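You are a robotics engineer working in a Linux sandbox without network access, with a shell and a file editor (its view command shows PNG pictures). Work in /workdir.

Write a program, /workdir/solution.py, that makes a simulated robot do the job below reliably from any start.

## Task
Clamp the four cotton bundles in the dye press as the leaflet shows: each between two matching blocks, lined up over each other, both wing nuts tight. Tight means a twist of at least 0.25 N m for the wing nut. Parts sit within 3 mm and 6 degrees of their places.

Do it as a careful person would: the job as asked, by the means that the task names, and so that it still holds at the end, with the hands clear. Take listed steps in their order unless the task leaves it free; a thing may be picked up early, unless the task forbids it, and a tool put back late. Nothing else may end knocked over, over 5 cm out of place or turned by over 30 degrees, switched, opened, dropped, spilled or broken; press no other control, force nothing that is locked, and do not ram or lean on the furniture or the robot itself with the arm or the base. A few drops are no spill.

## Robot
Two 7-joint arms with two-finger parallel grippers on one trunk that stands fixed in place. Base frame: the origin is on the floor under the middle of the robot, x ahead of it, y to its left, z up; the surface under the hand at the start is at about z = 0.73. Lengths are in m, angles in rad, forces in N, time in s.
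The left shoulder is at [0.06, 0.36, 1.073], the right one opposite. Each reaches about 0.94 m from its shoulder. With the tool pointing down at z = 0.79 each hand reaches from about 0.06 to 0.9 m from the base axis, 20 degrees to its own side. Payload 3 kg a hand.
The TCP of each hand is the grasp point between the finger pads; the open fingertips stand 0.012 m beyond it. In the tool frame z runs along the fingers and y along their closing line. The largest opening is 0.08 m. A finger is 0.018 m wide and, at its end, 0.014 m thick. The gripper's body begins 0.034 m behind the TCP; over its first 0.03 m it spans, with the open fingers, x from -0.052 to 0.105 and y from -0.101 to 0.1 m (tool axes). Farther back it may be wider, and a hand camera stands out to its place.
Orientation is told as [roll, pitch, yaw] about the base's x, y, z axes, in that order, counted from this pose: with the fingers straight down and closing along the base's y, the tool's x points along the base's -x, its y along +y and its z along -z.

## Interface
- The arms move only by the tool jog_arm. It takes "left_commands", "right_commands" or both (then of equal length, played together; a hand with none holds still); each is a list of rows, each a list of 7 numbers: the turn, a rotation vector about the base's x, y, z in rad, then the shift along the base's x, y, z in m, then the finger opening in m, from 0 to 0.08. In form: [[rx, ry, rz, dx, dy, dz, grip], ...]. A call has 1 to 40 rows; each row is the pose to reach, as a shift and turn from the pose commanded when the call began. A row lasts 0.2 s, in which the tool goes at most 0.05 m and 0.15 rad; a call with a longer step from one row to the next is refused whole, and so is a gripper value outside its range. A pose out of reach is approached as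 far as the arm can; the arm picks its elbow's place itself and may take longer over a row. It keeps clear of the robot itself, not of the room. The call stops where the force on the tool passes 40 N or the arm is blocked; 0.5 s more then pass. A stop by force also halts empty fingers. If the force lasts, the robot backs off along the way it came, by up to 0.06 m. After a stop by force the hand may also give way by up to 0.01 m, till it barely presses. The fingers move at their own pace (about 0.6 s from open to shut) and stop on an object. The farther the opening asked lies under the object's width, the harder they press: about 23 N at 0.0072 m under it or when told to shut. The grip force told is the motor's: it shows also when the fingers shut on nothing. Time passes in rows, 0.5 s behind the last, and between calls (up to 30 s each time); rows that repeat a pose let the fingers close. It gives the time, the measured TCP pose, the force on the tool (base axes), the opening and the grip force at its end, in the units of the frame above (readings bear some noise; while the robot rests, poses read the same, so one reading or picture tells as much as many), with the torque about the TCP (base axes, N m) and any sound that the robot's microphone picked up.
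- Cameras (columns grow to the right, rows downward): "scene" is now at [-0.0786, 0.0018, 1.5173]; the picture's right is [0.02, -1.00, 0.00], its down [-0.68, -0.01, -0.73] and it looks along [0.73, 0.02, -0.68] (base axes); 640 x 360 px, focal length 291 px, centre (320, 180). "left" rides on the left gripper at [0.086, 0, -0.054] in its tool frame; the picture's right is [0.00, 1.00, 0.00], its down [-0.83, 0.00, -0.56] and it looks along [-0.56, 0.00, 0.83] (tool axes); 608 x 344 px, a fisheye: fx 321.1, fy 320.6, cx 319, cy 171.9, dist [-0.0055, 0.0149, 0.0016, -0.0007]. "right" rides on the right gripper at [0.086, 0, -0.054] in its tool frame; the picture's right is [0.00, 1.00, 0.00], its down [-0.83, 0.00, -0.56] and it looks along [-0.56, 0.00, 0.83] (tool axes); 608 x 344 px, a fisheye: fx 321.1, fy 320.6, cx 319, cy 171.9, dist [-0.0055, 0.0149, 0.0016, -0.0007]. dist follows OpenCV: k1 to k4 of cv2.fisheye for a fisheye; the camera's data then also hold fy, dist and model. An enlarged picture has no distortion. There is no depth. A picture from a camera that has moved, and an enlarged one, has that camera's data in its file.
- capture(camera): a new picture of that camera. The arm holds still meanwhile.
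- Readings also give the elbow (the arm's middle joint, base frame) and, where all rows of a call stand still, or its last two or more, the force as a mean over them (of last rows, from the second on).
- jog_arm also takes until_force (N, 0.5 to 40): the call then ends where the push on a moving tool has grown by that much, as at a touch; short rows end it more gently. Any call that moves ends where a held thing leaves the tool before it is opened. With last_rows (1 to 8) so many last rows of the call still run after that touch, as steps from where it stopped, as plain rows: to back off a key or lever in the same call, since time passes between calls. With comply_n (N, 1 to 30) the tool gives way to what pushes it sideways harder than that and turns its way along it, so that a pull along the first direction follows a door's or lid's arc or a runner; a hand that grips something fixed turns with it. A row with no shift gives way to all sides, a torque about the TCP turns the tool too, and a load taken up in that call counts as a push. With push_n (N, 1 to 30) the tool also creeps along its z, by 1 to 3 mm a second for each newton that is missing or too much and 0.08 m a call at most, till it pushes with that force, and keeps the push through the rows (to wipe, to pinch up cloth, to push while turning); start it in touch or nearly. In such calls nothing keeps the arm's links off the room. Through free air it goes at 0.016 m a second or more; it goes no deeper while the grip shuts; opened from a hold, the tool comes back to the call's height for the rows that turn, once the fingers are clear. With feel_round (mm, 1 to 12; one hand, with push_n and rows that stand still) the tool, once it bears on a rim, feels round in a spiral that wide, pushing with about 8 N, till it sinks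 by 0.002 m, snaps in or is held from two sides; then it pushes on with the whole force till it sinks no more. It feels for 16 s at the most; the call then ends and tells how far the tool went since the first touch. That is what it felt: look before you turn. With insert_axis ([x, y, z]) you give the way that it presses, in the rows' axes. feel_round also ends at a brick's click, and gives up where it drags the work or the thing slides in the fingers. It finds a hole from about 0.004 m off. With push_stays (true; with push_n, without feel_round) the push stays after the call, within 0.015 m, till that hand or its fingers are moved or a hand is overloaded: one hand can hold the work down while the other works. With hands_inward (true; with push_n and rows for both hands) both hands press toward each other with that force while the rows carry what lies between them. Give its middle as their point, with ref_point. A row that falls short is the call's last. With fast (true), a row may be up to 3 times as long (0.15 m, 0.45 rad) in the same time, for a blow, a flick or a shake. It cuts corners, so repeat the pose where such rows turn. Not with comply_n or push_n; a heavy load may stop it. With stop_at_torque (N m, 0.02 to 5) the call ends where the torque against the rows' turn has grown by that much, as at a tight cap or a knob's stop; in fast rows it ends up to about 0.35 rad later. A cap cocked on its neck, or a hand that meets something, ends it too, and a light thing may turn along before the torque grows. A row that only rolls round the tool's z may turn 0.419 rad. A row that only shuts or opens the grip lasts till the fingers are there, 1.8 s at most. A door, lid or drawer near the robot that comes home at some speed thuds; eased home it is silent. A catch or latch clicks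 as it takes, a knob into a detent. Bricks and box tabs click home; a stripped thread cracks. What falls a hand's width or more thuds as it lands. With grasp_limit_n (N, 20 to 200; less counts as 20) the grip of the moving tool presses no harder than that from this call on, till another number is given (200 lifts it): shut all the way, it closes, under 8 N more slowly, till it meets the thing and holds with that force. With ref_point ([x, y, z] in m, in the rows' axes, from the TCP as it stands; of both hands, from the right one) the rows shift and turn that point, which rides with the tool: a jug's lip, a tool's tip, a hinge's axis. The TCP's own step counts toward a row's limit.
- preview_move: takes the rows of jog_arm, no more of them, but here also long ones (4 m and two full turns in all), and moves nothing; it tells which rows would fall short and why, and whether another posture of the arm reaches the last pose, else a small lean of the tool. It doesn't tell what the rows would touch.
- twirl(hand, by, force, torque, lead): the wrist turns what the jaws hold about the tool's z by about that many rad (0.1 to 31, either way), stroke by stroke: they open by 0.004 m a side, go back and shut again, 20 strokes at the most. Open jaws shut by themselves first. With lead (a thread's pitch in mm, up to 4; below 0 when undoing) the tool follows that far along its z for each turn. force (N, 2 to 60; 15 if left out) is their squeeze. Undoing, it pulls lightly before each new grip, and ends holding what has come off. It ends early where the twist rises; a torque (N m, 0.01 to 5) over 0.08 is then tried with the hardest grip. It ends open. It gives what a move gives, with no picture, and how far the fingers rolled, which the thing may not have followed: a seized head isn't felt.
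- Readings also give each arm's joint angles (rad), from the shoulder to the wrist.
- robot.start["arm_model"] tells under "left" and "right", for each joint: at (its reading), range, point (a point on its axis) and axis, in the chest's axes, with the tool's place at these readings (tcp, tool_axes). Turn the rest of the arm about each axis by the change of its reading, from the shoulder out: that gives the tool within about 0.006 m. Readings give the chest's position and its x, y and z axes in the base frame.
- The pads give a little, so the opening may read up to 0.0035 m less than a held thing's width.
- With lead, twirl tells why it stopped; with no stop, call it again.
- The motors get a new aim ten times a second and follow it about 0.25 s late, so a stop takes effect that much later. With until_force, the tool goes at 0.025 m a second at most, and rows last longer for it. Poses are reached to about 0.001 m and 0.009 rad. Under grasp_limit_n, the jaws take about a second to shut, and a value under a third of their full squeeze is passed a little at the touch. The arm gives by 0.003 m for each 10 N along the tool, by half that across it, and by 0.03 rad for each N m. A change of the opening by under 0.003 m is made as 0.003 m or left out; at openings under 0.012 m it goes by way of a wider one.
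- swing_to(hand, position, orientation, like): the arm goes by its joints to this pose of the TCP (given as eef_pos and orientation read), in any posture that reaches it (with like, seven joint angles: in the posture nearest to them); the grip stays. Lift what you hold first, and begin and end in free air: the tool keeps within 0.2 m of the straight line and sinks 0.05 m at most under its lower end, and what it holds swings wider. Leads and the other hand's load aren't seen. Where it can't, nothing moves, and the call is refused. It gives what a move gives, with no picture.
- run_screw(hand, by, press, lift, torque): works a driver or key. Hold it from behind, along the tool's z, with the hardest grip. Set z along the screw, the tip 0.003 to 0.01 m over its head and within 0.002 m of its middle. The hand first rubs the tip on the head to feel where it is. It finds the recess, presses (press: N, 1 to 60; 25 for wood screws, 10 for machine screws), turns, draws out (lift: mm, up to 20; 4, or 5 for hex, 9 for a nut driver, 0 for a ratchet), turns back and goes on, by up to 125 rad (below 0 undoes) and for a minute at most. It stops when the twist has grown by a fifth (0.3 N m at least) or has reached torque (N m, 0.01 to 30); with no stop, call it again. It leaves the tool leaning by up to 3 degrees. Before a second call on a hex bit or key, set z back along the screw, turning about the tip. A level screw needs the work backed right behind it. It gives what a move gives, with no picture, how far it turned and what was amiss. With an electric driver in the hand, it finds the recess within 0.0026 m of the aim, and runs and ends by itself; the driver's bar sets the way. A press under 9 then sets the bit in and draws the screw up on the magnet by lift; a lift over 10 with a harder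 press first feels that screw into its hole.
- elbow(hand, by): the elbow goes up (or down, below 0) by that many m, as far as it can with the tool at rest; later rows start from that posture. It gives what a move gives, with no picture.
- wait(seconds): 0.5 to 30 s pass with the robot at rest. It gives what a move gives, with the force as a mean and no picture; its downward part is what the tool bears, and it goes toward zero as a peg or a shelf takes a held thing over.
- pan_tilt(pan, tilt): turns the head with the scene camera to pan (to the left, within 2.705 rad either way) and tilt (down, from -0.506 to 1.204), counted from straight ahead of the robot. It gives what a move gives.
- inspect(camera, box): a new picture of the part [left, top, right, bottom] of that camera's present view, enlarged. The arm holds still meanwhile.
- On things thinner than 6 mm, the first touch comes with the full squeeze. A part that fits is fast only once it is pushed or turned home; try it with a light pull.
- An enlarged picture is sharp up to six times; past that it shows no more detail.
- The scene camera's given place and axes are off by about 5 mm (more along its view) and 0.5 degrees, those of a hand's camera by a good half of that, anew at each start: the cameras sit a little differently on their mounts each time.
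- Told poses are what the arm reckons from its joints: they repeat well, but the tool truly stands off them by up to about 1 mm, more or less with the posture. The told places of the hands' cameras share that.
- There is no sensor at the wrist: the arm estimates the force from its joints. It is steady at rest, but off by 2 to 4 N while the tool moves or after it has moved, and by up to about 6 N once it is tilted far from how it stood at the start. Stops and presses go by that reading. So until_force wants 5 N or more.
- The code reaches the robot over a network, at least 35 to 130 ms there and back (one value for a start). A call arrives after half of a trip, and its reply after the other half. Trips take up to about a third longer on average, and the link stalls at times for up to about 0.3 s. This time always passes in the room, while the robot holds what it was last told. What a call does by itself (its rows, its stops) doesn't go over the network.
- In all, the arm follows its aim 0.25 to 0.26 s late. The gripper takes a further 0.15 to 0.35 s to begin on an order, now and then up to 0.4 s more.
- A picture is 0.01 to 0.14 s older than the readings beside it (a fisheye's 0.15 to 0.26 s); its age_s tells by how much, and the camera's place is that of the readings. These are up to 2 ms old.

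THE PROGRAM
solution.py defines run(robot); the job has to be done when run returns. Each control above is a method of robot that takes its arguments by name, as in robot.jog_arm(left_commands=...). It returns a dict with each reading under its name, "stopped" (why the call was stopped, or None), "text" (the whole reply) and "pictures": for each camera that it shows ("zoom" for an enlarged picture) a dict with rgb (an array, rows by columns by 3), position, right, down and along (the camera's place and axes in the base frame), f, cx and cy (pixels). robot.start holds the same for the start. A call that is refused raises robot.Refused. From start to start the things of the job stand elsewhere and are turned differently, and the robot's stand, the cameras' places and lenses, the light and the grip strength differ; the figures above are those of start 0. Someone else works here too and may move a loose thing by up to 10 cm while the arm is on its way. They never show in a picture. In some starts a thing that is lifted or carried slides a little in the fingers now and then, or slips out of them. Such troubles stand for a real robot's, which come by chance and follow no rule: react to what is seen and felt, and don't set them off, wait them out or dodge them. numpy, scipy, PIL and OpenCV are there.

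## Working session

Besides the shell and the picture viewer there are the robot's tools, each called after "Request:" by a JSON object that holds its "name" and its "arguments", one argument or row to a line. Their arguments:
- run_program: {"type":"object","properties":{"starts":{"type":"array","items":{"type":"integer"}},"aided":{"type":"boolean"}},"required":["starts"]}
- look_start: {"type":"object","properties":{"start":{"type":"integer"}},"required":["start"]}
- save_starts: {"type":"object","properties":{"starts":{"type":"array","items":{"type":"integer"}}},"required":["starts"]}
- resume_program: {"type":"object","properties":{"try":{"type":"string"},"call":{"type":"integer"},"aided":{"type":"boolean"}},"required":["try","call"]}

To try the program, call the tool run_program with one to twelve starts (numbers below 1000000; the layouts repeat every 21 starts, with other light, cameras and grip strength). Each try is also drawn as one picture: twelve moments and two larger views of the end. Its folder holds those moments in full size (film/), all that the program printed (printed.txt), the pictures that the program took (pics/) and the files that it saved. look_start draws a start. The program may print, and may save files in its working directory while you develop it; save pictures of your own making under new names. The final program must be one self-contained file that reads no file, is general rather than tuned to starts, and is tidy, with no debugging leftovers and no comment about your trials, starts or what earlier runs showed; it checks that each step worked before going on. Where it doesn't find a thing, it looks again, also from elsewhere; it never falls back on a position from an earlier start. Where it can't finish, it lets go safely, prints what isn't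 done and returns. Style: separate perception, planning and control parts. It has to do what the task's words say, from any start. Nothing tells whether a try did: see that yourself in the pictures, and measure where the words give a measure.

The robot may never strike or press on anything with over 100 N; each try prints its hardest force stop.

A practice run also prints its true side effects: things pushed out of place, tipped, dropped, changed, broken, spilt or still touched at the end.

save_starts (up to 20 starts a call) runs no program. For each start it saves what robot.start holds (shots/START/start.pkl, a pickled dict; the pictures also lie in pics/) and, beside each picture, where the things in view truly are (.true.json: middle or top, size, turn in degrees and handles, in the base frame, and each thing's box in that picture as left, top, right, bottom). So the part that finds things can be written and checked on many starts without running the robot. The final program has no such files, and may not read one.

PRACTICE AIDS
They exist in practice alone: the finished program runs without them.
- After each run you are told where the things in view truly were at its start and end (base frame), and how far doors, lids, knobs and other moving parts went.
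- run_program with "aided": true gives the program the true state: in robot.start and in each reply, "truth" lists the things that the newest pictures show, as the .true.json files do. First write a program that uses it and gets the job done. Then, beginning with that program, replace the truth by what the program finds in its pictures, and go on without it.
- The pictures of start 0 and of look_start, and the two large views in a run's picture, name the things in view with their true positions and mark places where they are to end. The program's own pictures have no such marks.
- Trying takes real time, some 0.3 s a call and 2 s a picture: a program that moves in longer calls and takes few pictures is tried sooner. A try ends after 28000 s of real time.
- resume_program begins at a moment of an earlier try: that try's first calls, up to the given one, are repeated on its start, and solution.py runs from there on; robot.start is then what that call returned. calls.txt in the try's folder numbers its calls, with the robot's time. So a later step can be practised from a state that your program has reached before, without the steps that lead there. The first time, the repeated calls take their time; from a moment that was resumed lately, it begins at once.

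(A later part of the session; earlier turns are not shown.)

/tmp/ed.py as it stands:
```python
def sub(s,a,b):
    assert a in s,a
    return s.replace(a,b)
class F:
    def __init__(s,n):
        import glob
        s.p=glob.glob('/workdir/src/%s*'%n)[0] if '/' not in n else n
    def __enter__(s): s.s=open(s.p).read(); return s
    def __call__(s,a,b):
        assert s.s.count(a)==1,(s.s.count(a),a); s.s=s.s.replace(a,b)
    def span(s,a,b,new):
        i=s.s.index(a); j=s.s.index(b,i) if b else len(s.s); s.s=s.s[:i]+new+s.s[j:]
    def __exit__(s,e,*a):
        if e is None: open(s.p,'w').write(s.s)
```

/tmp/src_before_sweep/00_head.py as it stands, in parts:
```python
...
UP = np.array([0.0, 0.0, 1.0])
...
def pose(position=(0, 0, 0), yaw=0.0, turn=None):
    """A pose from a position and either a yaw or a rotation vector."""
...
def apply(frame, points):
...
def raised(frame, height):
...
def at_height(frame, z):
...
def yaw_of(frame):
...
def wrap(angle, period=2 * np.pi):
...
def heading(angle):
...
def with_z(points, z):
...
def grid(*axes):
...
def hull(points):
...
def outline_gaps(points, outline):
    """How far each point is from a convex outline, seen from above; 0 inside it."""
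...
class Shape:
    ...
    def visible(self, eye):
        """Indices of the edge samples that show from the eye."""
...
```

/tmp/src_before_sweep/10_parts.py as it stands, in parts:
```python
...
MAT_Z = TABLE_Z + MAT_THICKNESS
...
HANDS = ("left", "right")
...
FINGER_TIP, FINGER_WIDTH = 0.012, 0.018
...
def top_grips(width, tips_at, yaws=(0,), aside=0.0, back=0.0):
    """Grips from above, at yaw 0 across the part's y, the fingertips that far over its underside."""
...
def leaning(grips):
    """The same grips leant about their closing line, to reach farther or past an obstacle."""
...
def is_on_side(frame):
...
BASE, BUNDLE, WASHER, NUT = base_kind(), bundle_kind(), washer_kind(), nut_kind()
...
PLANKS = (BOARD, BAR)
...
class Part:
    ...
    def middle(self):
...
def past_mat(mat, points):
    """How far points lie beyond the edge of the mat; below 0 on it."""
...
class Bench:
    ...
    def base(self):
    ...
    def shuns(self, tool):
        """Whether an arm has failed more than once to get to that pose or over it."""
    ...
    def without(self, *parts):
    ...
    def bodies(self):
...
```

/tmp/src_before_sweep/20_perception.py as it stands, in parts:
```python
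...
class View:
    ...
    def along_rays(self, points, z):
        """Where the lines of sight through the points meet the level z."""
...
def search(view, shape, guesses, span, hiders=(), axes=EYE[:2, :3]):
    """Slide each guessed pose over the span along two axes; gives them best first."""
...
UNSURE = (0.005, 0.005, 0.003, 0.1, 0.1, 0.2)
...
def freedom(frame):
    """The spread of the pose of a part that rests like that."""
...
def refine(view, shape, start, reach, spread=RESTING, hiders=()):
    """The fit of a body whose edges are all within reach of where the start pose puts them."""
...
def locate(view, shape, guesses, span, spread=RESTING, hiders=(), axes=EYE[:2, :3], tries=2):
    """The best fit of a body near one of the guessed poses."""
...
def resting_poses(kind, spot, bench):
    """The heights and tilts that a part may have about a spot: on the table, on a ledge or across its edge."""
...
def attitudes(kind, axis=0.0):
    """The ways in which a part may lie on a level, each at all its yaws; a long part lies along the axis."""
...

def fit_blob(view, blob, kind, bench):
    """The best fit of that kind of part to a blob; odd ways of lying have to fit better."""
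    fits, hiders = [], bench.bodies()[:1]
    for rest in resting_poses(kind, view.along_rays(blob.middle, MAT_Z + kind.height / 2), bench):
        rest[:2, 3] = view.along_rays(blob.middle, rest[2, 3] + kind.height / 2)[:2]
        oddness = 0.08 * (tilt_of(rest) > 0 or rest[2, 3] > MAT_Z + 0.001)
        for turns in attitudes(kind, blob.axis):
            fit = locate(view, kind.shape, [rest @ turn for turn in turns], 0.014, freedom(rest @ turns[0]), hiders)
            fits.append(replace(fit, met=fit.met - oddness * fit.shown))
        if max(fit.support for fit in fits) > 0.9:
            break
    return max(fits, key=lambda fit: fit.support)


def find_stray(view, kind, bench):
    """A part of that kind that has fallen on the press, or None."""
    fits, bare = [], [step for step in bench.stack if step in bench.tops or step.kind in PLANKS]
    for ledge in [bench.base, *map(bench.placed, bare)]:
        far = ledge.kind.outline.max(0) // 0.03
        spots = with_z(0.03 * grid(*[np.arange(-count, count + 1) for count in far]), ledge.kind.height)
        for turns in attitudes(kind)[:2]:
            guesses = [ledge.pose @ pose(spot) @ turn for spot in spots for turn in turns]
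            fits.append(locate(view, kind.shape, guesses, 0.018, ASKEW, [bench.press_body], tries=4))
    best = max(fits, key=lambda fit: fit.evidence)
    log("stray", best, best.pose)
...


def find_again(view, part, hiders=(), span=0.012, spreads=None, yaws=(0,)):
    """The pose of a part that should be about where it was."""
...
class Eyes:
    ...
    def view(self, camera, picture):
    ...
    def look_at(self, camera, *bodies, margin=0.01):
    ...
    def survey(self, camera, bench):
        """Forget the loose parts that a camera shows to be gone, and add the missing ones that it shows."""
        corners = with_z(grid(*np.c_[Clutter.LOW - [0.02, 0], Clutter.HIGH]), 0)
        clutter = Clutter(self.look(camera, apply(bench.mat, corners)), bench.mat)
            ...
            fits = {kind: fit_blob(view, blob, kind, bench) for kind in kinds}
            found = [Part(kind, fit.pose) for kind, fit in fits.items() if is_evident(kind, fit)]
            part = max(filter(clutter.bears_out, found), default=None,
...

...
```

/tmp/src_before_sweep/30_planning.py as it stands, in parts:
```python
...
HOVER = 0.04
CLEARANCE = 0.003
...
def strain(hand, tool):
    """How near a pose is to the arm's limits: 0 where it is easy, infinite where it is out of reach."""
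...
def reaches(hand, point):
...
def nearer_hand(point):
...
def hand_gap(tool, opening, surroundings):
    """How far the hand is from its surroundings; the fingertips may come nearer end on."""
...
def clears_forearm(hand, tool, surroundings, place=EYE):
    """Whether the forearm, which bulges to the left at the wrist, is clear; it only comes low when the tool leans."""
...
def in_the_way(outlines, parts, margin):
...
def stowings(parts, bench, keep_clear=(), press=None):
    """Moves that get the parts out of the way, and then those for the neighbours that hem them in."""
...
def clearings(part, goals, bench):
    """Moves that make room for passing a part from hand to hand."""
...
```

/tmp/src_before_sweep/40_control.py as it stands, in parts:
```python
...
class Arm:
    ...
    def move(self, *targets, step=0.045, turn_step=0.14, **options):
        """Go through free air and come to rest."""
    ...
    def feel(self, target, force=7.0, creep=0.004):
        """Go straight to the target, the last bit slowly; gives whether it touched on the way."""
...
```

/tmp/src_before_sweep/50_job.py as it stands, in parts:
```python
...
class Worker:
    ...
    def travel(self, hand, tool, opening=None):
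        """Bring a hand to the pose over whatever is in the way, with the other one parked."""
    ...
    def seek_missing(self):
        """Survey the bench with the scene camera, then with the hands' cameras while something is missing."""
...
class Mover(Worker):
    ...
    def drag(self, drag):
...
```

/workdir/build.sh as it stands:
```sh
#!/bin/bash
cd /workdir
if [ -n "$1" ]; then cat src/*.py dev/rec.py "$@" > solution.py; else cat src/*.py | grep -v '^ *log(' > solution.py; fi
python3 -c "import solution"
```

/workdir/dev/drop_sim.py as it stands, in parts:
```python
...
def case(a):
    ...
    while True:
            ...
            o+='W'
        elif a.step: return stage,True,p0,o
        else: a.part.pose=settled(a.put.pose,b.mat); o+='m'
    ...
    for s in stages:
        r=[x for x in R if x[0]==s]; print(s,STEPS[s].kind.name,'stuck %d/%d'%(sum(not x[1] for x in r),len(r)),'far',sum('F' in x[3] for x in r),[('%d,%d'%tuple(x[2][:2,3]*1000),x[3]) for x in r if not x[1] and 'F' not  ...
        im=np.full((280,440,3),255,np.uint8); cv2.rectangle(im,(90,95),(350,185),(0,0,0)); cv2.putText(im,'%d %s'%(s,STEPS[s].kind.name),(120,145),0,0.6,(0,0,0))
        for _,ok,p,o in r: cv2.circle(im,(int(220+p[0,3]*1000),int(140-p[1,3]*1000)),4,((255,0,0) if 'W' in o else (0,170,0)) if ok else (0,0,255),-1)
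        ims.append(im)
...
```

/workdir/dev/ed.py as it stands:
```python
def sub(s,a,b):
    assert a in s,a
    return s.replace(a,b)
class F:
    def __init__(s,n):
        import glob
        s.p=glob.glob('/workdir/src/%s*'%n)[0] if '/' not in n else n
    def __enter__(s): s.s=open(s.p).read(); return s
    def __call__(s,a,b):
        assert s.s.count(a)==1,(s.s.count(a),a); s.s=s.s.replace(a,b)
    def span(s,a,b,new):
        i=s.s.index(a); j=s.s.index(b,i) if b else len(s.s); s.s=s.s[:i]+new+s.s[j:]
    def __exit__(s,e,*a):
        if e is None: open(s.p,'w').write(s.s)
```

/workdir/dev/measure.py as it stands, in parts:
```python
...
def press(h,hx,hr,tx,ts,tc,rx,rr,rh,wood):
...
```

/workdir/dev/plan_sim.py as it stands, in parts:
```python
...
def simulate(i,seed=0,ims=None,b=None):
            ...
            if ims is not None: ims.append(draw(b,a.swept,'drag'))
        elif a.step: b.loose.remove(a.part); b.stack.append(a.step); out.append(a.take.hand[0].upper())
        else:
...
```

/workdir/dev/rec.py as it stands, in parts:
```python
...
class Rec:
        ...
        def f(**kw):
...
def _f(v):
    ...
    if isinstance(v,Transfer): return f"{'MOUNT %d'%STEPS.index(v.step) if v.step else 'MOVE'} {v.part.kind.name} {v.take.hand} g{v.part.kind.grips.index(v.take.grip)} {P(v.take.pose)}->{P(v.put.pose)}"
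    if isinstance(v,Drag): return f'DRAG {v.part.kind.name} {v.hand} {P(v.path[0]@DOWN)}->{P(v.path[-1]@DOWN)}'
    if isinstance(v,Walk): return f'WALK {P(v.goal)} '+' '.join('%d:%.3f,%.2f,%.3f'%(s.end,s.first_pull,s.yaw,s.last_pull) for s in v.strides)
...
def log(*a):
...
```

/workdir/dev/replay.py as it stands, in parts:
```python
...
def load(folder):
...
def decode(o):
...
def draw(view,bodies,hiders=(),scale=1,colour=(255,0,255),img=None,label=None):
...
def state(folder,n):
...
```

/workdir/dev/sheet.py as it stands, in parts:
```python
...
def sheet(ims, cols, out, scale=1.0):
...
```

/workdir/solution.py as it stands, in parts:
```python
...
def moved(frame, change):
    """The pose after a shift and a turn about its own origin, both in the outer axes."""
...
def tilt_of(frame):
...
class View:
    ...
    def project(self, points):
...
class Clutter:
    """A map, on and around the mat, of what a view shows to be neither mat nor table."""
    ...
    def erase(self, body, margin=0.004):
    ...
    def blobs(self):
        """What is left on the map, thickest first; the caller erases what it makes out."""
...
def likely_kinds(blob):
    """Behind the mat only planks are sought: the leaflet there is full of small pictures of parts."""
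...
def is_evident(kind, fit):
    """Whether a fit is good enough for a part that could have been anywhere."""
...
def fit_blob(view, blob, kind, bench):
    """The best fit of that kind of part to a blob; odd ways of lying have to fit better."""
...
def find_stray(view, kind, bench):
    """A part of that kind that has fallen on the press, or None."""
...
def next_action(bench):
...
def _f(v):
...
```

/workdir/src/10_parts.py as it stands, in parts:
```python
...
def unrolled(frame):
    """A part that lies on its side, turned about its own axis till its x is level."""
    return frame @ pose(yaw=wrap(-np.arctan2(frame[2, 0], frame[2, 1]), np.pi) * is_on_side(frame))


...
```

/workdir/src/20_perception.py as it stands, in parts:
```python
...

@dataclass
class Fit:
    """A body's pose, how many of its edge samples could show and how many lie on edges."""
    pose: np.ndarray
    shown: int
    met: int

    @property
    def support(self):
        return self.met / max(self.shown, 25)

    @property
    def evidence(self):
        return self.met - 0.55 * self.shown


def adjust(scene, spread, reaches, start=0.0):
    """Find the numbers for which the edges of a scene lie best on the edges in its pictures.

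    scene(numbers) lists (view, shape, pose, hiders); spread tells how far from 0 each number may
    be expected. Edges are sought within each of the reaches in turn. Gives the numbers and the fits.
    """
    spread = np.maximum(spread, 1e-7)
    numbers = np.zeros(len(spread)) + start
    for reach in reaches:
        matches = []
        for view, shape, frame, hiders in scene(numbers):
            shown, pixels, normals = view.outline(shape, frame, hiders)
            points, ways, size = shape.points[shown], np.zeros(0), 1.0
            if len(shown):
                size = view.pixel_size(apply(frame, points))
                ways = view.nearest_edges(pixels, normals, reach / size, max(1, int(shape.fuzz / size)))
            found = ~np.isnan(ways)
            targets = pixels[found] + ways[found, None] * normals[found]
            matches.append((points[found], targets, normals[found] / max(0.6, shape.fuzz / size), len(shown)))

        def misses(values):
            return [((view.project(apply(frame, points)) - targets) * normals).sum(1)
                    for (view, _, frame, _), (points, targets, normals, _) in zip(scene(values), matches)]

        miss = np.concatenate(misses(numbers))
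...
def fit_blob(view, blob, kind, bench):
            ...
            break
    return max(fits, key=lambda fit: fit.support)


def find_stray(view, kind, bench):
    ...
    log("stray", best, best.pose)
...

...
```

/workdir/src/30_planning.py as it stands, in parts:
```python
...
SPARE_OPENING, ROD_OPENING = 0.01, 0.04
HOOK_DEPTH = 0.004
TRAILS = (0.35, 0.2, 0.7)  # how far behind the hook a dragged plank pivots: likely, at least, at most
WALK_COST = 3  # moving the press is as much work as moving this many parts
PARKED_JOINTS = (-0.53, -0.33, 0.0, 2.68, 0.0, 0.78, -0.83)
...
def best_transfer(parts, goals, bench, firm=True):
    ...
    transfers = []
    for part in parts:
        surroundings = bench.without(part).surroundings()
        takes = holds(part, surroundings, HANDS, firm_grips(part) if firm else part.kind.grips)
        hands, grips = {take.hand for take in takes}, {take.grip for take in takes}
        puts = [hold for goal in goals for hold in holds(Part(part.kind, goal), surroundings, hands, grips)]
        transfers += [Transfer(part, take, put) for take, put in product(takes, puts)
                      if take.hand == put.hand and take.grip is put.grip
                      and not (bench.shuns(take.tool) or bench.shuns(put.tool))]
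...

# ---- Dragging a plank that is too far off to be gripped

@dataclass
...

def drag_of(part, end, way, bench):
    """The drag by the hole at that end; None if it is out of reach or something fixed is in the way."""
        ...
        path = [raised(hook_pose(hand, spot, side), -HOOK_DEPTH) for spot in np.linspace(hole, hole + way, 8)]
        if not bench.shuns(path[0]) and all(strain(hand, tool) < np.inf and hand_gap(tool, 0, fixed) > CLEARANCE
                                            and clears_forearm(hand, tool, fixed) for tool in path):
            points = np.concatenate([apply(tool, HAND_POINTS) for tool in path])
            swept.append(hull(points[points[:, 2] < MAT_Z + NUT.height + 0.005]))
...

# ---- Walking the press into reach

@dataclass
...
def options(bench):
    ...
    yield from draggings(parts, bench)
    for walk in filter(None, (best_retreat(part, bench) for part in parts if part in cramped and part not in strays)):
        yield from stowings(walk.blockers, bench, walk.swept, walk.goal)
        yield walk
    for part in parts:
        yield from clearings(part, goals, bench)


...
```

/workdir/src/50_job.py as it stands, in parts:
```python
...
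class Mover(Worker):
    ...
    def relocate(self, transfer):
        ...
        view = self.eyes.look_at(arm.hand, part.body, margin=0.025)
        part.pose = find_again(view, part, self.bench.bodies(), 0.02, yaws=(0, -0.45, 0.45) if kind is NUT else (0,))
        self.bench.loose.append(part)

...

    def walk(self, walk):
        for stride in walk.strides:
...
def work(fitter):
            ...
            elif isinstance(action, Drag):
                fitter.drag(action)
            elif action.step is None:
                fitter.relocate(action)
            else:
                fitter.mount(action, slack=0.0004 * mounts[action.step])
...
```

```bash
cd /workdir && PYTHONPATH=dev python - <<'E'
from ed import F
with F('10') as f:
    f('''    """A part that lies on its side, turned about its own axis till its x is level."""
    return frame @ pose(yaw=wrap(-np.arctan2(frame[2, 0], frame[2, 1]), np.pi) * is_on_side(frame))
''','''    """A part that lies on its side, turned till its x is level, and its axis too unless that dips much."""
    if not is_on_side(frame):
        return frame
    frame = frame @ pose(yaw=wrap(-np.arctan2(frame[2, 0], frame[2, 1]), np.pi))
    return frame @ pose(turn=(np.clip(frame[2, 2] / frame[2, 1], -0.1, 0.1), 0, 0))
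''')
with F('20') as f:
    f('''@dataclass
class Blob:''','''def propped(kind):
    """The poses of a part that leans on something in any way, with its lowest point at the origin's level."""
    turns = np.arange(12) * np.pi / 6
    for tilt, yaw, spin in grid(turns[1:6], turns, turns[:max(1, 12 // kind.folds)]):
        part = Part(kind, pose(yaw=yaw) @ pose(turn=(tilt, 0, 0)) @ pose(yaw=spin))
        yield pose(-with_z(part.middle[:2], part.bottom)) @ part.pose


@dataclass
class Blob:''')
    f('''            break
    return max(fits, key=lambda fit: fit.support)
''','''            break
    if kind.lying is not None and max(fit.support for fit in fits) < 0.8:
        spot = pose(with_z(view.along_rays(blob.middle, MAT_Z + kind.height / 2)[:2], MAT_Z))
        fit = locate(view, kind.shape, [spot @ frame for frame in propped(kind)], 0.014, UNSURE, hiders, tries=6)
        fits.append(replace(fit, met=fit.met - 0.08 * fit.shown))
    return max(fits, key=lambda fit: fit.support)
''')
    f('''    return Part(kind, best.pose) if best.support > 0.8 and best.shown > 55 else None''',
'''    is_open = best.shown > 0.65 * len(kind.shape.visible(apply(inv(best.pose), view.eye)))
    return Part(kind, best.pose) if is_open and best.support > 0.8 else None''')
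with F('30') as f:
    f('''# ---- Dragging a plank that is too far off to be gripped
''','''# ---- Dragging and sweeping what can't be gripped where it lies
''')
    f('''def drag_of(part, end, way, bench):''','''def is_passable(hand, path, surroundings):
    """Whether the shut hand can go along the path."""
    return all(strain(hand, tool) < np.inf and hand_gap(tool, 0, surroundings) > CLEARANCE
               and clears_forearm(hand, tool, surroundings) for tool in path)


def drag_of(part, end, way, bench):''')
    f('''        if not bench.shuns(path[0]) and all(strain(hand, tool) < np.inf and hand_gap(tool, 0, fixed) > CLEARANCE
                                            and clears_forearm(hand, tool, fixed) for tool in path):
''','''        if not bench.shuns(path[0]) and is_passable(hand, path, fixed):
''')
    f('''# ---- Walking the press into reach
''','''@dataclass
class Sweep:
    """The shut fingertips push a small part along the mat; the path is the tool's."""
    part: Part
    hand: str
    path: list


def ways_out(part, bench):
    """The straight ways on which a part can slide to open mat, the shortest first."""
    spot, ways = with_z(part.middle[:2], MAT_Z), []
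    for yaw in yaw_of(bench.press) + np.arange(24) * np.pi / 12:
        spots = spot + with_z(np.outer(np.arange(0, 0.3, 0.01), heading(yaw)), 0)
        gaps, past = outline_gaps(spots, bench.base.footprint), past_mat(bench.mat, spots)
        end = 3 + np.argmax(gaps[3:] > OPEN_MAT)
        swept = hull(np.r_[part.footprint, part.footprint + (spots[end] - spot)[:2]])
        if (gaps[end] > OPEN_MAT and gaps[:end].min() > min(gaps[0], part.kind.radius) - 0.001
                and past[end] < max(-0.04, past[0] + 0.003) and not in_the_way([swept], bench.without(part).loose, 0.003)):
            ways.append(spots[end] - spot)
    return sorted((way for way in ways if reaches(nearer_hand(spot + way), spot + way + UP * FINGER_TIP)), key=norm)


def best_sweep(part, bench):
    """The sweep to open mat that meets a part most squarely; None if the fingers can't get behind it."""
    if part.kind in PLANKS or abs(part.bottom - MAT_Z) > 0.005:
        return None
    surroundings, upright = bench.surroundings(), top_grips(0, 0.001, np.arange(4) * np.pi / 2)
    others = bench.without(part).surroundings()
    for aside, way in product((0, 0.005, -0.005, 0.01, -0.01), ways_out(part, bench)):
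        frame = pose(with_z(part.middle[:2], MAT_Z), np.arctan2(way[1], way[0]))
        back = apply(inv(frame), with_z(part.footprint, 0))[:, 0].min()
        for hand, push in product(HANDS, upright + leaning(upright)):
            path = [frame @ pose((back + x, aside, 0)) @ push.tool for x in np.arange(-0.022, norm(way), 0.015)]
            if (not bench.shuns(path[0]) and is_passable(hand, path[:1], surroundings)
                    and is_passable(hand, path, others)):
                return Sweep(part, hand, path)
    return None


# ---- Walking the press into reach
''')
    f('''HOOK_DEPTH = 0.004
''','''HOOK_DEPTH = 0.004
OPEN_MAT = 0.09  # this far from the press the hand has room at any turn
''')
    f('''    for walk in filter(None, (best_retreat(part, bench) for part in parts if part in cramped and part not in strays)):
        yield from stowings(walk.blockers, bench, walk.swept, walk.goal)
        yield walk
    for part in parts:
        yield from clearings(part, goals, bench)
''','''    for part in parts:
        yield from clearings(part, goals, bench)
        yield best_sweep(part, bench)
    for walk in filter(None, (best_retreat(part, bench) for part in parts if part in cramped and part not in strays)):
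        yield from stowings(walk.blockers, bench, walk.swept, walk.goal)
        yield walk
''')
with F('50') as f:
    f('''        part.pose = find_again(view, part, self.bench.bodies(), 0.02, yaws=(0, -0.45, 0.45) if kind is NUT else (0,))
''','''        yaws = 0.4 * np.arange(-3, 4) if kind is NUT else (0,)  # a nut spins as it tips upright
        part.pose = find_again(view, part, self.bench.bodies(), 0.02, yaws=yaws)
''')
    f('''    def walk(self, walk):''','''    def sweep(self, sweep):
        part, start, end = sweep.part, sweep.path[0], sweep.path[-1]
        arm = self.travel(sweep.hand, raised(start, HOVER), 0)
        self.bench.loose.remove(part)
        find_again(self.eyes.look_at(arm.hand, part.body), part, self.bench.bodies())
        if not arm.feel(start):
            arm.feel(end, force=12, creep=0)
        log("swept", arm.force, (arm.tool - end)[:3, 3] * 1000)
        arm.move(raised(arm.aim, HOVER), step=0.02)
        self.seek_missing()

    def walk(self, walk):''')
    f('''                fitter.drag(action)
''','''                fitter.drag(action)
            elif isinstance(action, Sweep):
                fitter.sweep(action)
''')
E
python - <<'E'
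import re
s=open('/workdir/dev/rec.py').read()
s=s.replace("    if isinstance(v,Drag): return f'DRAG {","    if isinstance(v,(Drag,Sweep)): return f'{type(v).__name__.upper()} {")
open('/workdir/dev/rec.py','w').write(s)
s=open('/workdir/dev/drop_sim.py').read()
s=s.replace("        elif a.step: return","        elif isinstance(a,Sweep): a.part.pose=pose((a.path[-1]-a.path[0])[:3,3])@a.part.pose; o+='S'\n        elif a.step: return")
s=s.replace("((255,0,0) if 'W' in o else (0,170,0))","((255,0,0) if 'W' in o else (0,200,255) if 'S' in o else (0,170,0))").replace("'walks',","'sweeps',sum('S' in x[3] for x in r),'walks',")
open('/workdir/dev/drop_sim.py','w').write(s)
s=open('/workdir/dev/plan_sim.py').read()
s=s.replace("        elif a.step: b.loose","        elif isinstance(a,Sweep): a.part.pose=pose((a.path[-1]-a.path[0])[:3,3])@a.part.pose; out.append('SWEEP')\n        elif a.step: b.loose")
open('/workdir/dev/plan_sim.py','w').write(s)
E
./build.sh dev/t_full.py; timeout 560 python dev/drop_sim.py "[9,12,14,17]" 60
```

```text
9 cotton bundle stuck 6/60 far 0 [('-17,96', ''), ('-9,100', ''), ('36,117', ''), ('13,95', ''), ('47,97', ''), ('-13,121', '')] sweeps 3 walks 7
12 square block stuck 2/60 far 1 [('-16,111', '')] sweeps 7 walks 20
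14 washer stuck 4/60 far 0 [('28,100', ''), ('-19,106', ''), ('-27,122', ''), ('48,103', '')] sweeps 3 walks 14
17 wing nut stuck 20/60 far 13 [('-1,110', ''), ('2,115', ''), ('-46,61', ''), ('150,-13', ''), ('-54,75', ''), ('44,93', ''), ('-61,118', '')] sweeps 12 walks 11
207 s
```

View /tmp/s.png

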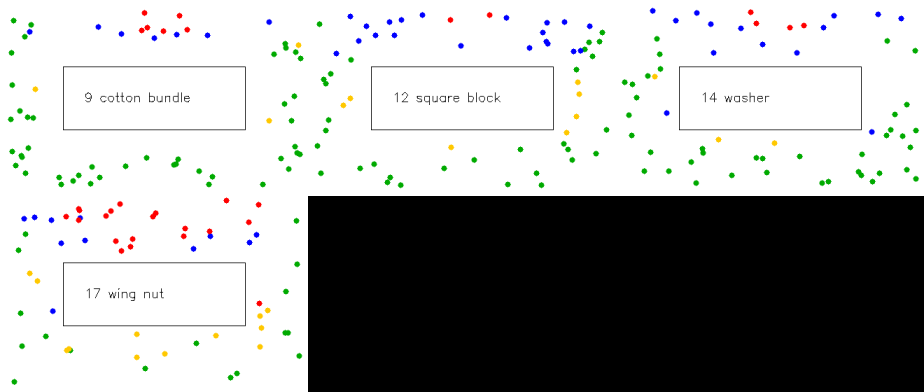

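```bash
cd /workdir; cat > /tmp/a.py <<'E'
import sys,time; sys.path.insert(0,'dev')
from replay import *
from solution import *
job=state('runs/070_start112',543); b=job.bench; R=job.link.robot; b.loose=[]
S.LOGF=sys.stdout
ims=[]; last=None
for n in range(564,622):
    name,k,o=R.log[n-1]
    if isinstance(o,str): continue
    job.link.readings.update(o)
    if name!='inspect': last=None; continue
    v=job.eyes.view(k['camera'],decode(o)['pictures']['zoom'])
    if last is None:
        cl=Clutter(v,b.mat); cl.erase(b.press_body); last=[x for x in cl.blobs() if NUT in likely_kinds(x)]
        print(n,k['camera'],[(x.middle[:2].round(3),round(x.radius*1000,1)) for x in last])
    else:
        for x in last:
            if np.abs(v.project(x.middle)-v.size/2).max()<120:
                t=time.time(); f=fit_blob(v,x,NUT,b); p=Part(NUT,f.pose); print('  ',n,'%.2f/%d'%(f.support,f.shown),p.middle,np.degrees(tilt_of(f.pose)),'bottom',p.bottom-MAT_Z,'%.1fs'%(time.time()-t))
                if is_evident(NUT,f):
                    ims.append(draw(v,[p.body],[b.press_body],label=str(n))); b.loose=[p]; t=time.time(); print(S._f(next_action(b)),time.time()-t); b.loose=[]
        if n in (594,607,620): print(find_stray(v,NUT,b))
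sheet(ims,3,'/tmp/s.png',0.7)
job=state('runs/070_start117',532); print(S._f(next_action(job.bench)))
E
python /tmp/a.py
```

```text
566 scene []
569 right [(array([ 0.681, -0.095]), 3.2)]
   570 0.78/40 [ 0.694  -0.1029  0.7462] 93.0452510148902 bottom -0.0012305617288213 3.8s
573 right [(array([ 0.681, -0.099]), 4.0), (array([ 0.682, -0.072]), 3.0)]
   574 0.69/103 [ 0.6837 -0.0985  0.7499] 0.0 bottom -4.697353617189037e-13 3.9s
   574 0.78/73 [ 0.6924 -0.0986  0.7464] 92.27641928107965 bottom -0.0010951492903417126 3.9s
None 0.7618625164031982
579 left [(array([ 0.68 , -0.108]), 5.0)]
   580 0.53/116 [ 0.6818 -0.0991  0.7499] 0.0 bottom 7.062572748850471e-12 4.1s
583 left [(array([ 0.682, -0.122]), 4.0)]
   584 0.59/117 [ 0.6837 -0.1128  0.7561] 68.77618202902187 bottom 0.00022686330900523188 4.2s
589 right [(array([0.666, 0.481]), 6.6), (array([ 0.669, -0.086]), 6.0), (array([0.553, 0.538]), 4.0), (array([ 0.674, -0.106]), 3.0), (array([0.701, 0.438]), 3.0), (array([ 0.667, -0.097]), 2.8)]
   590 0.56/113 [0.6741 0.4624 0.739 ] 83.46823205877237 bottom -0.009585293057734146 3.7s
   590 0.66/32 [0.6926 0.4065 0.7475] 86.06209465754152 bottom -0.0006190546362770943 1.9s
   591 0.78/64 [ 0.6756 -0.0846  0.7556] 136.3596910601659 bottom -0.0015583588458391029 3.3s
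   591 0.80/65 [ 0.685  -0.1062  0.7612] 95.50700359813071 bottom 0.004176031025730498 3.7s
   591 0.72/103 [ 0.6737 -0.0864  0.7499] 0.0 bottom 5.686784376734977e-12 4.0s
   593 0.86/31 [ 0.6909 -0.1007  0.7615] 62.81153089851444 bottom 0.010046511254435453 2.2s
   593 0.78/98 [ 0.6735 -0.0862  0.7515] 150.62340181139749 bottom -0.0028565424834142705 4.0s
SWEEP wing nut left (0.660 -0.042 0.754 y0 t21)->(0.662 -0.192 0.754 y0 t21) 0.4476768970489502
543 stray 0.88/51 [0.0 0.0 0.0] [-0.0 -0.0 0.0]
None
597 right [(array([ 0.674, -0.062]), 8.0), (array([ 0.677, -0.1  ]), 4.4), (array([0.554, 0.525]), 4.0), (array([0.555, 0.445]), 3.0), (array([ 0.671, -0.081]), 3.0)]
   598 0.60/126 [ 0.683  -0.1165  0.7605] 98.86510489149994 bottom 0.0013915496580270137 3.7s
   598 0.76/29 [ 0.691  -0.1031  0.7499] 0.0 bottom 8.656408923002346e-13 3.5s
   598 0.62/128 [ 0.683  -0.1165  0.7606] 98.47289437679363 bottom 0.0015201917511620255 3.7s
605 left [(array([ 0.573, -0.453]), 2.8)]
   606 0.35/142 [ 0.5866 -0.4371  0.7488] 154.1239723646758 bottom -0.0018548972409901943 3.5s
543 stray 0.59/44 [0.0 0.0 0.0] [0.0 -0.0 0.0]
None
610 left [(array([ 0.675, -0.131]), 8.0), (array([ 0.679, -0.11 ]), 3.0), (array([ 0.574, -0.453]), 2.8)]
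   611 0.64/64 [ 0.6874 -0.0919  0.7499] 0.0 bottom -2.330025061780816e-12 3.9s
   611 0.79/56 [ 0.6944 -0.0874  0.7478] 84.65352309113412 bottom -0.0005896966369363099 3.6s
617 right [(array([0.576, 0.343]), 8.6), (array([0.561, 0.376]), 7.2), (array([0.572, 0.362]), 4.2), (array([0.554, 0.514]), 4.0), (array([0.556, 0.394]), 3.0)]
   618 0.60/43 [0.5947 0.3202 0.7476] 85.73769499981213 bottom -0.000623063393828005 2.2s
   618 0.60/116 [0.5846 0.3502 0.7599] 87.43414680945077 bottom 0.0024031645496972454 2.3s
   618 0.70/94 [0.5941 0.3361 0.7518] 90.66178267556445 bottom 0.0010004788926830654 2.2s
   618 0.50/126 [0.578  0.3688 0.7469] 89.6128392681792 bottom -0.0006521071670999579 3.5s
   619 0.35/145 [0.5787 0.5103 0.7585] 134.19258898868225 bottom 0.0007954256117945757 2.5s
543 stray 0.89/57 [0.0 0.0 0.0] [0.0 0.0 -0.0]
None
MOVE wing nut right g9 (0.603 -0.191 0.747 y-18 t89)->(0.601 -0.203 0.752 y59 t32)
```

```bash
cd /workdir && cat > /tmp/b.py <<'E'
import sys; sys.path.insert(0,'dev')
from replay import *
ims=[cv2.resize(cv2.imread('/tmp/s.png')[:425,425*i:425*(i+1)],(608,608)) for i in range(2)]
st,log=load('runs/070_start112')
for n in (570,580,584,591,598,611):
    name,k,o=log[n-1]
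    im=decode(o)['pictures']['zoom']['rgb'][:,:,::-1].copy(); cv2.putText(im,str(n),(4,16),0,0.6,(0,255,255),1); ims.append(im)
sheet(ims,4,'/tmp/s2.png',0.55)
E
python /tmp/b.py
```

```text
(no output)
```

View /tmp/s2.png

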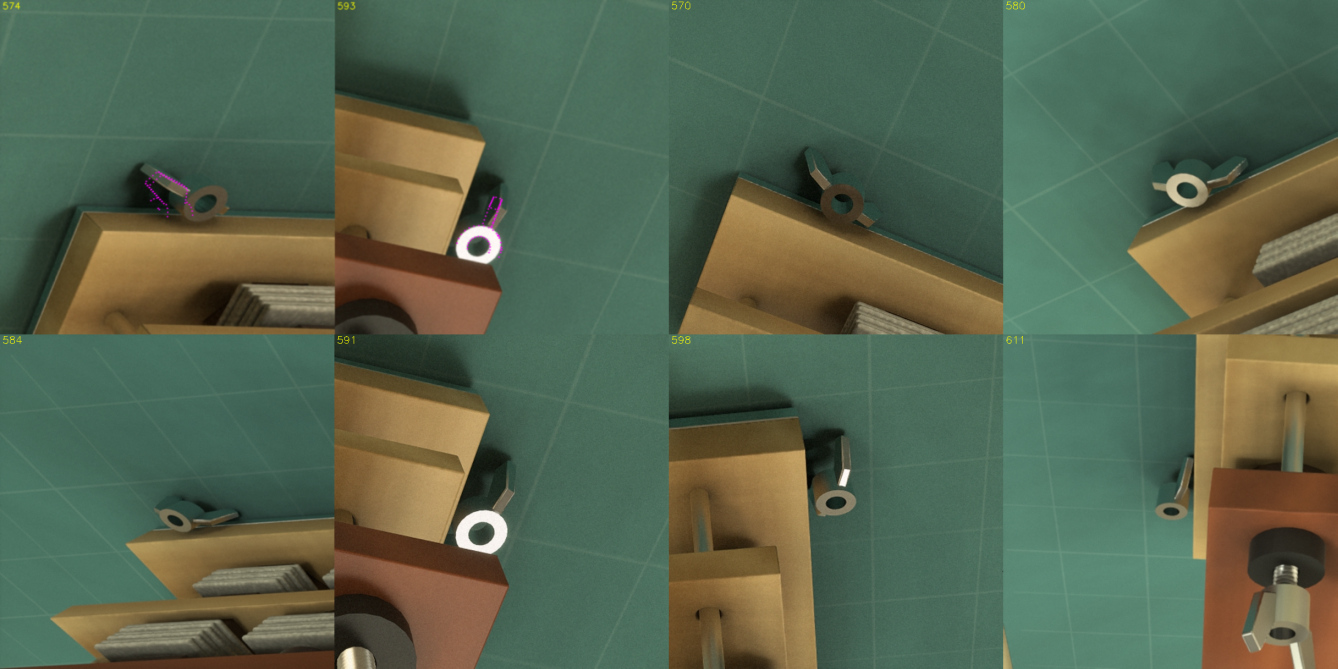

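```bash
cd /workdir && PYTHONPATH=dev python - <<'E'
from ed import F
with F('20') as f:
    f('''    """The poses of a part that leans on something in any way, with its lowest point at the origin's level."""''',
      '''    """The poses of a part that leans on something or stands on its head, its lowest point at the origin's level."""''')
    f('turns[1:6]','turns[1:7]')
    f.span('''def fit_blob(''','''def find_stray(''','''def fit_blob(view, blob, kind, bench):
    """The best evident fit of that kind of part to a blob, or None; odd ways of lying have to fit better."""
    def discounted(fit, oddness):
        fit = replace(fit, met=fit.met - oddness * fit.shown)
        return [fit] if is_evident(kind, fit) else []

    fits, hiders = [], bench.bodies()[:1]
    spot = at_height(pose(view.along_rays(blob.middle, MAT_Z + kind.height / 2)), MAT_Z)
    for rest in resting_poses(kind, spot[:3, 3], bench):
        rest[:2, 3] = view.along_rays(blob.middle, rest[2, 3] + kind.height / 2)[:2]
        for turns in attitudes(kind, blob.axis):
            fit = locate(view, kind.shape, [rest @ turn for turn in turns], 0.014, freedom(rest @ turns[0]), hiders)
            fits += discounted(fit, 0.08 * (tilt_of(rest) > 0 or rest[2, 3] > MAT_Z + 0.001))
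        if any(fit.support > 0.9 for fit in fits):
            break
    if kind.lying is not None and all(fit.support < 0.82 for fit in fits):
        starts = search(view, kind.shape, [spot @ frame for frame in propped(kind)], 0.02)[:12]
        for start in starts:
            fits += discounted(refine(view, kind.shape, start, 0.0025, UNSURE, hiders), 0.05)
    return max(fits, key=lambda fit: fit.evidence, default=None)


''')
    f('''            found = [Part(kind, fit.pose) for kind, fit in fits.items() if is_evident(kind, fit)]''','''            found = [Part(kind, fit.pose) for kind, fit in fits.items() if fit]''')
E
grep -n "def fit_blob" -A26 src/20_perception.py | tail -8; ./build.sh dev/t_full.py; sed -i "s/f=fit_blob(v,x,NUT,b);/f=fit_blob(v,x,NUT,b) or Fit(EYE,1,0);/; s/sheet(ims,3,'\/tmp\/s.png',0.7)/sheet(ims[:12],4,'\/tmp\/s.png',0.5)/" /tmp/a.py; python /tmp/a.py | grep -v "0.00/1 " | cut -c1-130
```

```text
394-    return max(fits, key=lambda fit: fit.evidence, default=None)
395-
396-
397-def find_stray(view, kind, bench):
398-    """A part of that kind that has fallen on the press, or None."""
399-    fits, bare = [], [step for step in bench.stack if step in bench.tops or step.kind in PLANKS]
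400-    for ledge in [bench.base, *map(bench.placed, bare)]:
401-        far = ledge.kind.outline.max(0) // 0.03
566 scene []
569 right [(array([ 0.681, -0.095]), 3.2)]
   570 0.72/122 [ 0.6805 -0.0905  0.7548] 24.43127111917971 bottom 0.002443194440866825 4.5s
None 0.5363471508026123
573 right [(array([ 0.681, -0.099]), 4.0), (array([ 0.682, -0.072]), 3.0)]
   574 0.78/73 [ 0.6924 -0.0986  0.7464] 92.27641928107965 bottom -0.0010951492903417126 5.0s
None 0.7708508968353271
579 left [(array([ 0.68 , -0.108]), 5.0)]
583 left [(array([ 0.682, -0.122]), 4.0)]
589 right [(array([0.666, 0.481]), 6.6), (array([ 0.669, -0.086]), 6.0), (array([0.553, 0.538]), 4.0), (array([ 0.674, -0.106]), 3
   591 0.85/94 [ 0.6778 -0.0922  0.7516] 176.53804033917336 bottom 0.0008236308415272564 4.2s
SWEEP wing nut left (0.665 -0.050 0.754 y0 t21)->(0.666 -0.200 0.754 y0 t21) 0.3985610008239746
   591 0.92/94 [ 0.6778 -0.0914  0.7517] 178.49282461670398 bottom 0.001721915388516404 4.5s
SWEEP wing nut left (0.665 -0.049 0.754 y0 t21)->(0.666 -0.199 0.754 y0 t21) 0.4071352481842041
   591 0.76/99 [ 0.677  -0.0916  0.7504] 175.6321481832182 bottom -0.00039385748294995526 5.0s
SWEEP wing nut left (0.664 -0.050 0.754 y0 t21)->(0.666 -0.200 0.754 y0 t21) 0.4128274917602539
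   593 0.84/95 [ 0.6775 -0.092   0.7511] 175.97814315580723 bottom 0.00012988104117284127 4.7s
SWEEP wing nut left (0.664 -0.050 0.754 y0 t21)->(0.666 -0.200 0.754 y0 t21) 0.39208030700683594
   593 0.75/83 [ 0.6753 -0.0883  0.7548] 55.915604832044586 bottom 0.0011461396510151767 4.8s
SWEEP wing nut left (0.662 -0.051 0.754 y0 t21)->(0.664 -0.201 0.754 y0 t21) 0.5020239353179932
543 stray 0.88/51 [0.0 0.0 0.0] [-0.0 -0.0 0.0]
None
597 right [(array([ 0.674, -0.062]), 8.0), (array([ 0.677, -0.1  ]), 4.4), (array([0.554, 0.525]), 4.0), (array([0.555, 0.445]), 3
   598 0.76/124 [ 0.6783 -0.0909  0.7503] 179.21067892233583 bottom 0.0003056997273397366 5.1s
None 0.4830048084259033
   598 0.72/86 [ 0.6845 -0.0993  0.745 ] 99.60875982976482 bottom -0.003071279168462615 4.7s
None 0.5871100425720215
   598 0.76/124 [ 0.6783 -0.0909  0.7503] 179.21053309170435 bottom 0.00027966140606239254 4.9s
None 0.47918200492858887
605 left [(array([ 0.573, -0.453]), 2.8)]
543 stray 0.59/44 [0.0 0.0 0.0] [0.0 -0.0 0.0]
None
610 left [(array([ 0.675, -0.131]), 8.0), (array([ 0.679, -0.11 ]), 3.0), (array([ 0.574, -0.453]), 2.8)]
617 right [(array([0.576, 0.343]), 8.6), (array([0.561, 0.376]), 7.2), (array([0.572, 0.362]), 4.2), (array([0.554, 0.514]), 4.0),
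543 stray 0.89/57 [0.0 0.0 0.0] [0.0 0.0 -0.0]
None
MOVE wing nut right g9 (0.603 -0.191 0.747 y-18 t89)->(0.601 -0.203 0.752 y59 t32)
```

```bash
cd /workdir && cat > /tmp/c.py <<'E'
import sys,time; sys.path.insert(0,'dev')
from replay import *
from solution import *
job=state('runs/070_start112',543); b=job.bench; R=job.link.robot; b.loose=[]
def V(n):
    name,k,o=R.log[n-1]; job.link.readings.update(o); return job.eyes.view(k['camera'],decode(o)['pictures']['zoom'])
G=list(propped(NUT))
v=V(598); T=locate(v,NUT.shape,[pose((0.678,-0.091,MAT_Z))@g for g in G if tilt_of(g)>3],0.005,UNSURE,[b.press_body]).pose
print(T, b.press[:3,3]); ims=[]
for n,c in ((570,(.681,-.095)),(574,(.681,-.099)),(580,(.68,-.108)),(584,(.682,-.122)),(598,(.677,-.1)),(611,(.679,-.11))):
    v=V(n); f=refine(v,NUT.shape,T,0.002,UNSURE,[b.press_body]); ims.append(draw(v,[(NUT.shape,f.pose)],[b.press_body]))
    spot=at_height(pose(v.along_rays(np.array([*c,MAT_Z]),MAT_Z+0.011)),MAT_Z)
    st=search(v,NUT.shape,[spot@g for g in G],0.02)
    ok=[i for i,s in enumerate(st) if norm((s-T)[:3,3])<0.005 and tilt_of(s)>2.5 and abs(s[:3,0]@T[:3,0])>0.9]
    print(n,'%.2f/%d'%(f.support,f.shown),spot[:2,3],ok[:5])
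sheet(ims,3,'/tmp/s.png',0.7)
E
python /tmp/c.py
```

```text
[[-0.1306 -0.9882 -0.0803  0.6784]
 [-0.9914  0.1312 -0.0021 -0.088 ]
 [ 0.0126  0.0793 -0.9968  0.7602]
 [ 0.      0.      0.      1.    ]] [ 0.7332 -0.0009  0.7393]
570 0.46/166 [ 0.6763 -0.0963] [9, 41, 42, 43, 44]
574 0.46/144 [ 0.6759 -0.1074] [0, 2, 10, 23, 27]
580 0.26/153 [ 0.6754 -0.1001] [1, 2, 3, 4, 5]
584 0.43/145 [ 0.6767 -0.1063] [0, 1, 2, 3, 4]
598 0.68/20 [ 0.6787 -0.1135] [354]
611 0.00/0 [ 0.6803 -0.0899] []
```

View /tmp/s.png

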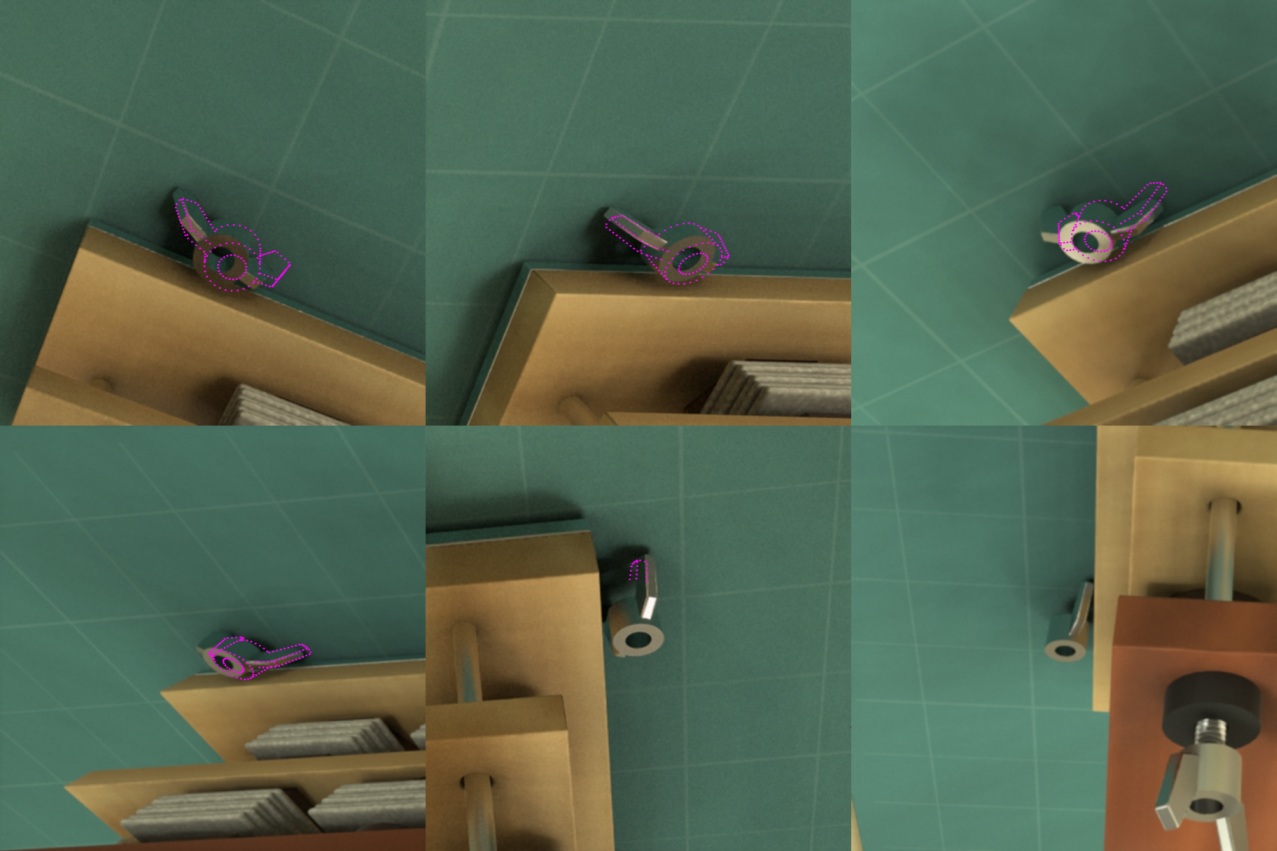

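```bash
cd /workdir && cat > /tmp/c.py <<'E'
import sys,time; sys.path.insert(0,'dev')
from replay import *
from solution import *
job=state('runs/070_start112',543); b=job.bench; R=job.link.robot; b.loose=[]
def V(n):
    for name,k,o in R.log[:n]:
        if not isinstance(o,str): job.link.readings.update(o)
    return job.eyes.view(k['camera'],decode(o)['pictures']['zoom'])
G=list(propped(NUT)); ims=[]
for n,c in ((570,(.681,-.095)),(574,(.681,-.099)),(580,(.68,-.108)),(584,(.682,-.122)),(598,(.677,-.1)),(611,(.679,-.11))):
    v=V(n); t=time.time()
    spot=at_height(pose(v.along_rays(np.array([*c,MAT_Z]),MAT_Z+0.011)),MAT_Z)
    st=search(v,NUT.shape,[spot@g for g in G],0.024)[:10]
    gs=[moved(s,(0,0,0,*w)) for s in st for w in grid(*[(-0.18,0,0.18)]*3)]
    fs=[refine(v,NUT.shape,s,0.0015,UNSURE,[b.press_body]) for s in search(v,NUT.shape,gs,0.005)[:6]]
    f=max(fs,key=lambda f:f.evidence)
    ims.append(draw(v,[(NUT.shape,f.pose)],[b.press_body],scale=2)[400:900,350:850])
    print(n,'%.2f/%d'%(f.support,f.shown),Part(NUT,f.pose).middle,np.degrees(tilt_of(f.pose)),time.time()-t)
sheet(ims,3,'/tmp/s.png',0.7)
E
python /tmp/c.py
```

```text
570 0.81/144 [ 0.6813 -0.0901  0.7519] 38.00154659455424 3.945507526397705
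574 0.64/106 [ 0.6872 -0.0852  0.7504] 139.1409677646499 3.0154545307159424
580 0.93/154 [ 0.6762 -0.0902  0.7517] 179.68787262270766 2.879547119140625
584 0.70/145 [ 0.6763 -0.09    0.7505] 177.15932189531566 2.789438486099243
598 0.94/131 [ 0.678  -0.0893  0.7492] 179.46273012586096 2.8584327697753906
611 0.95/124 [ 0.6762 -0.0934  0.7488] 179.26243692304524 3.6996500492095947
```

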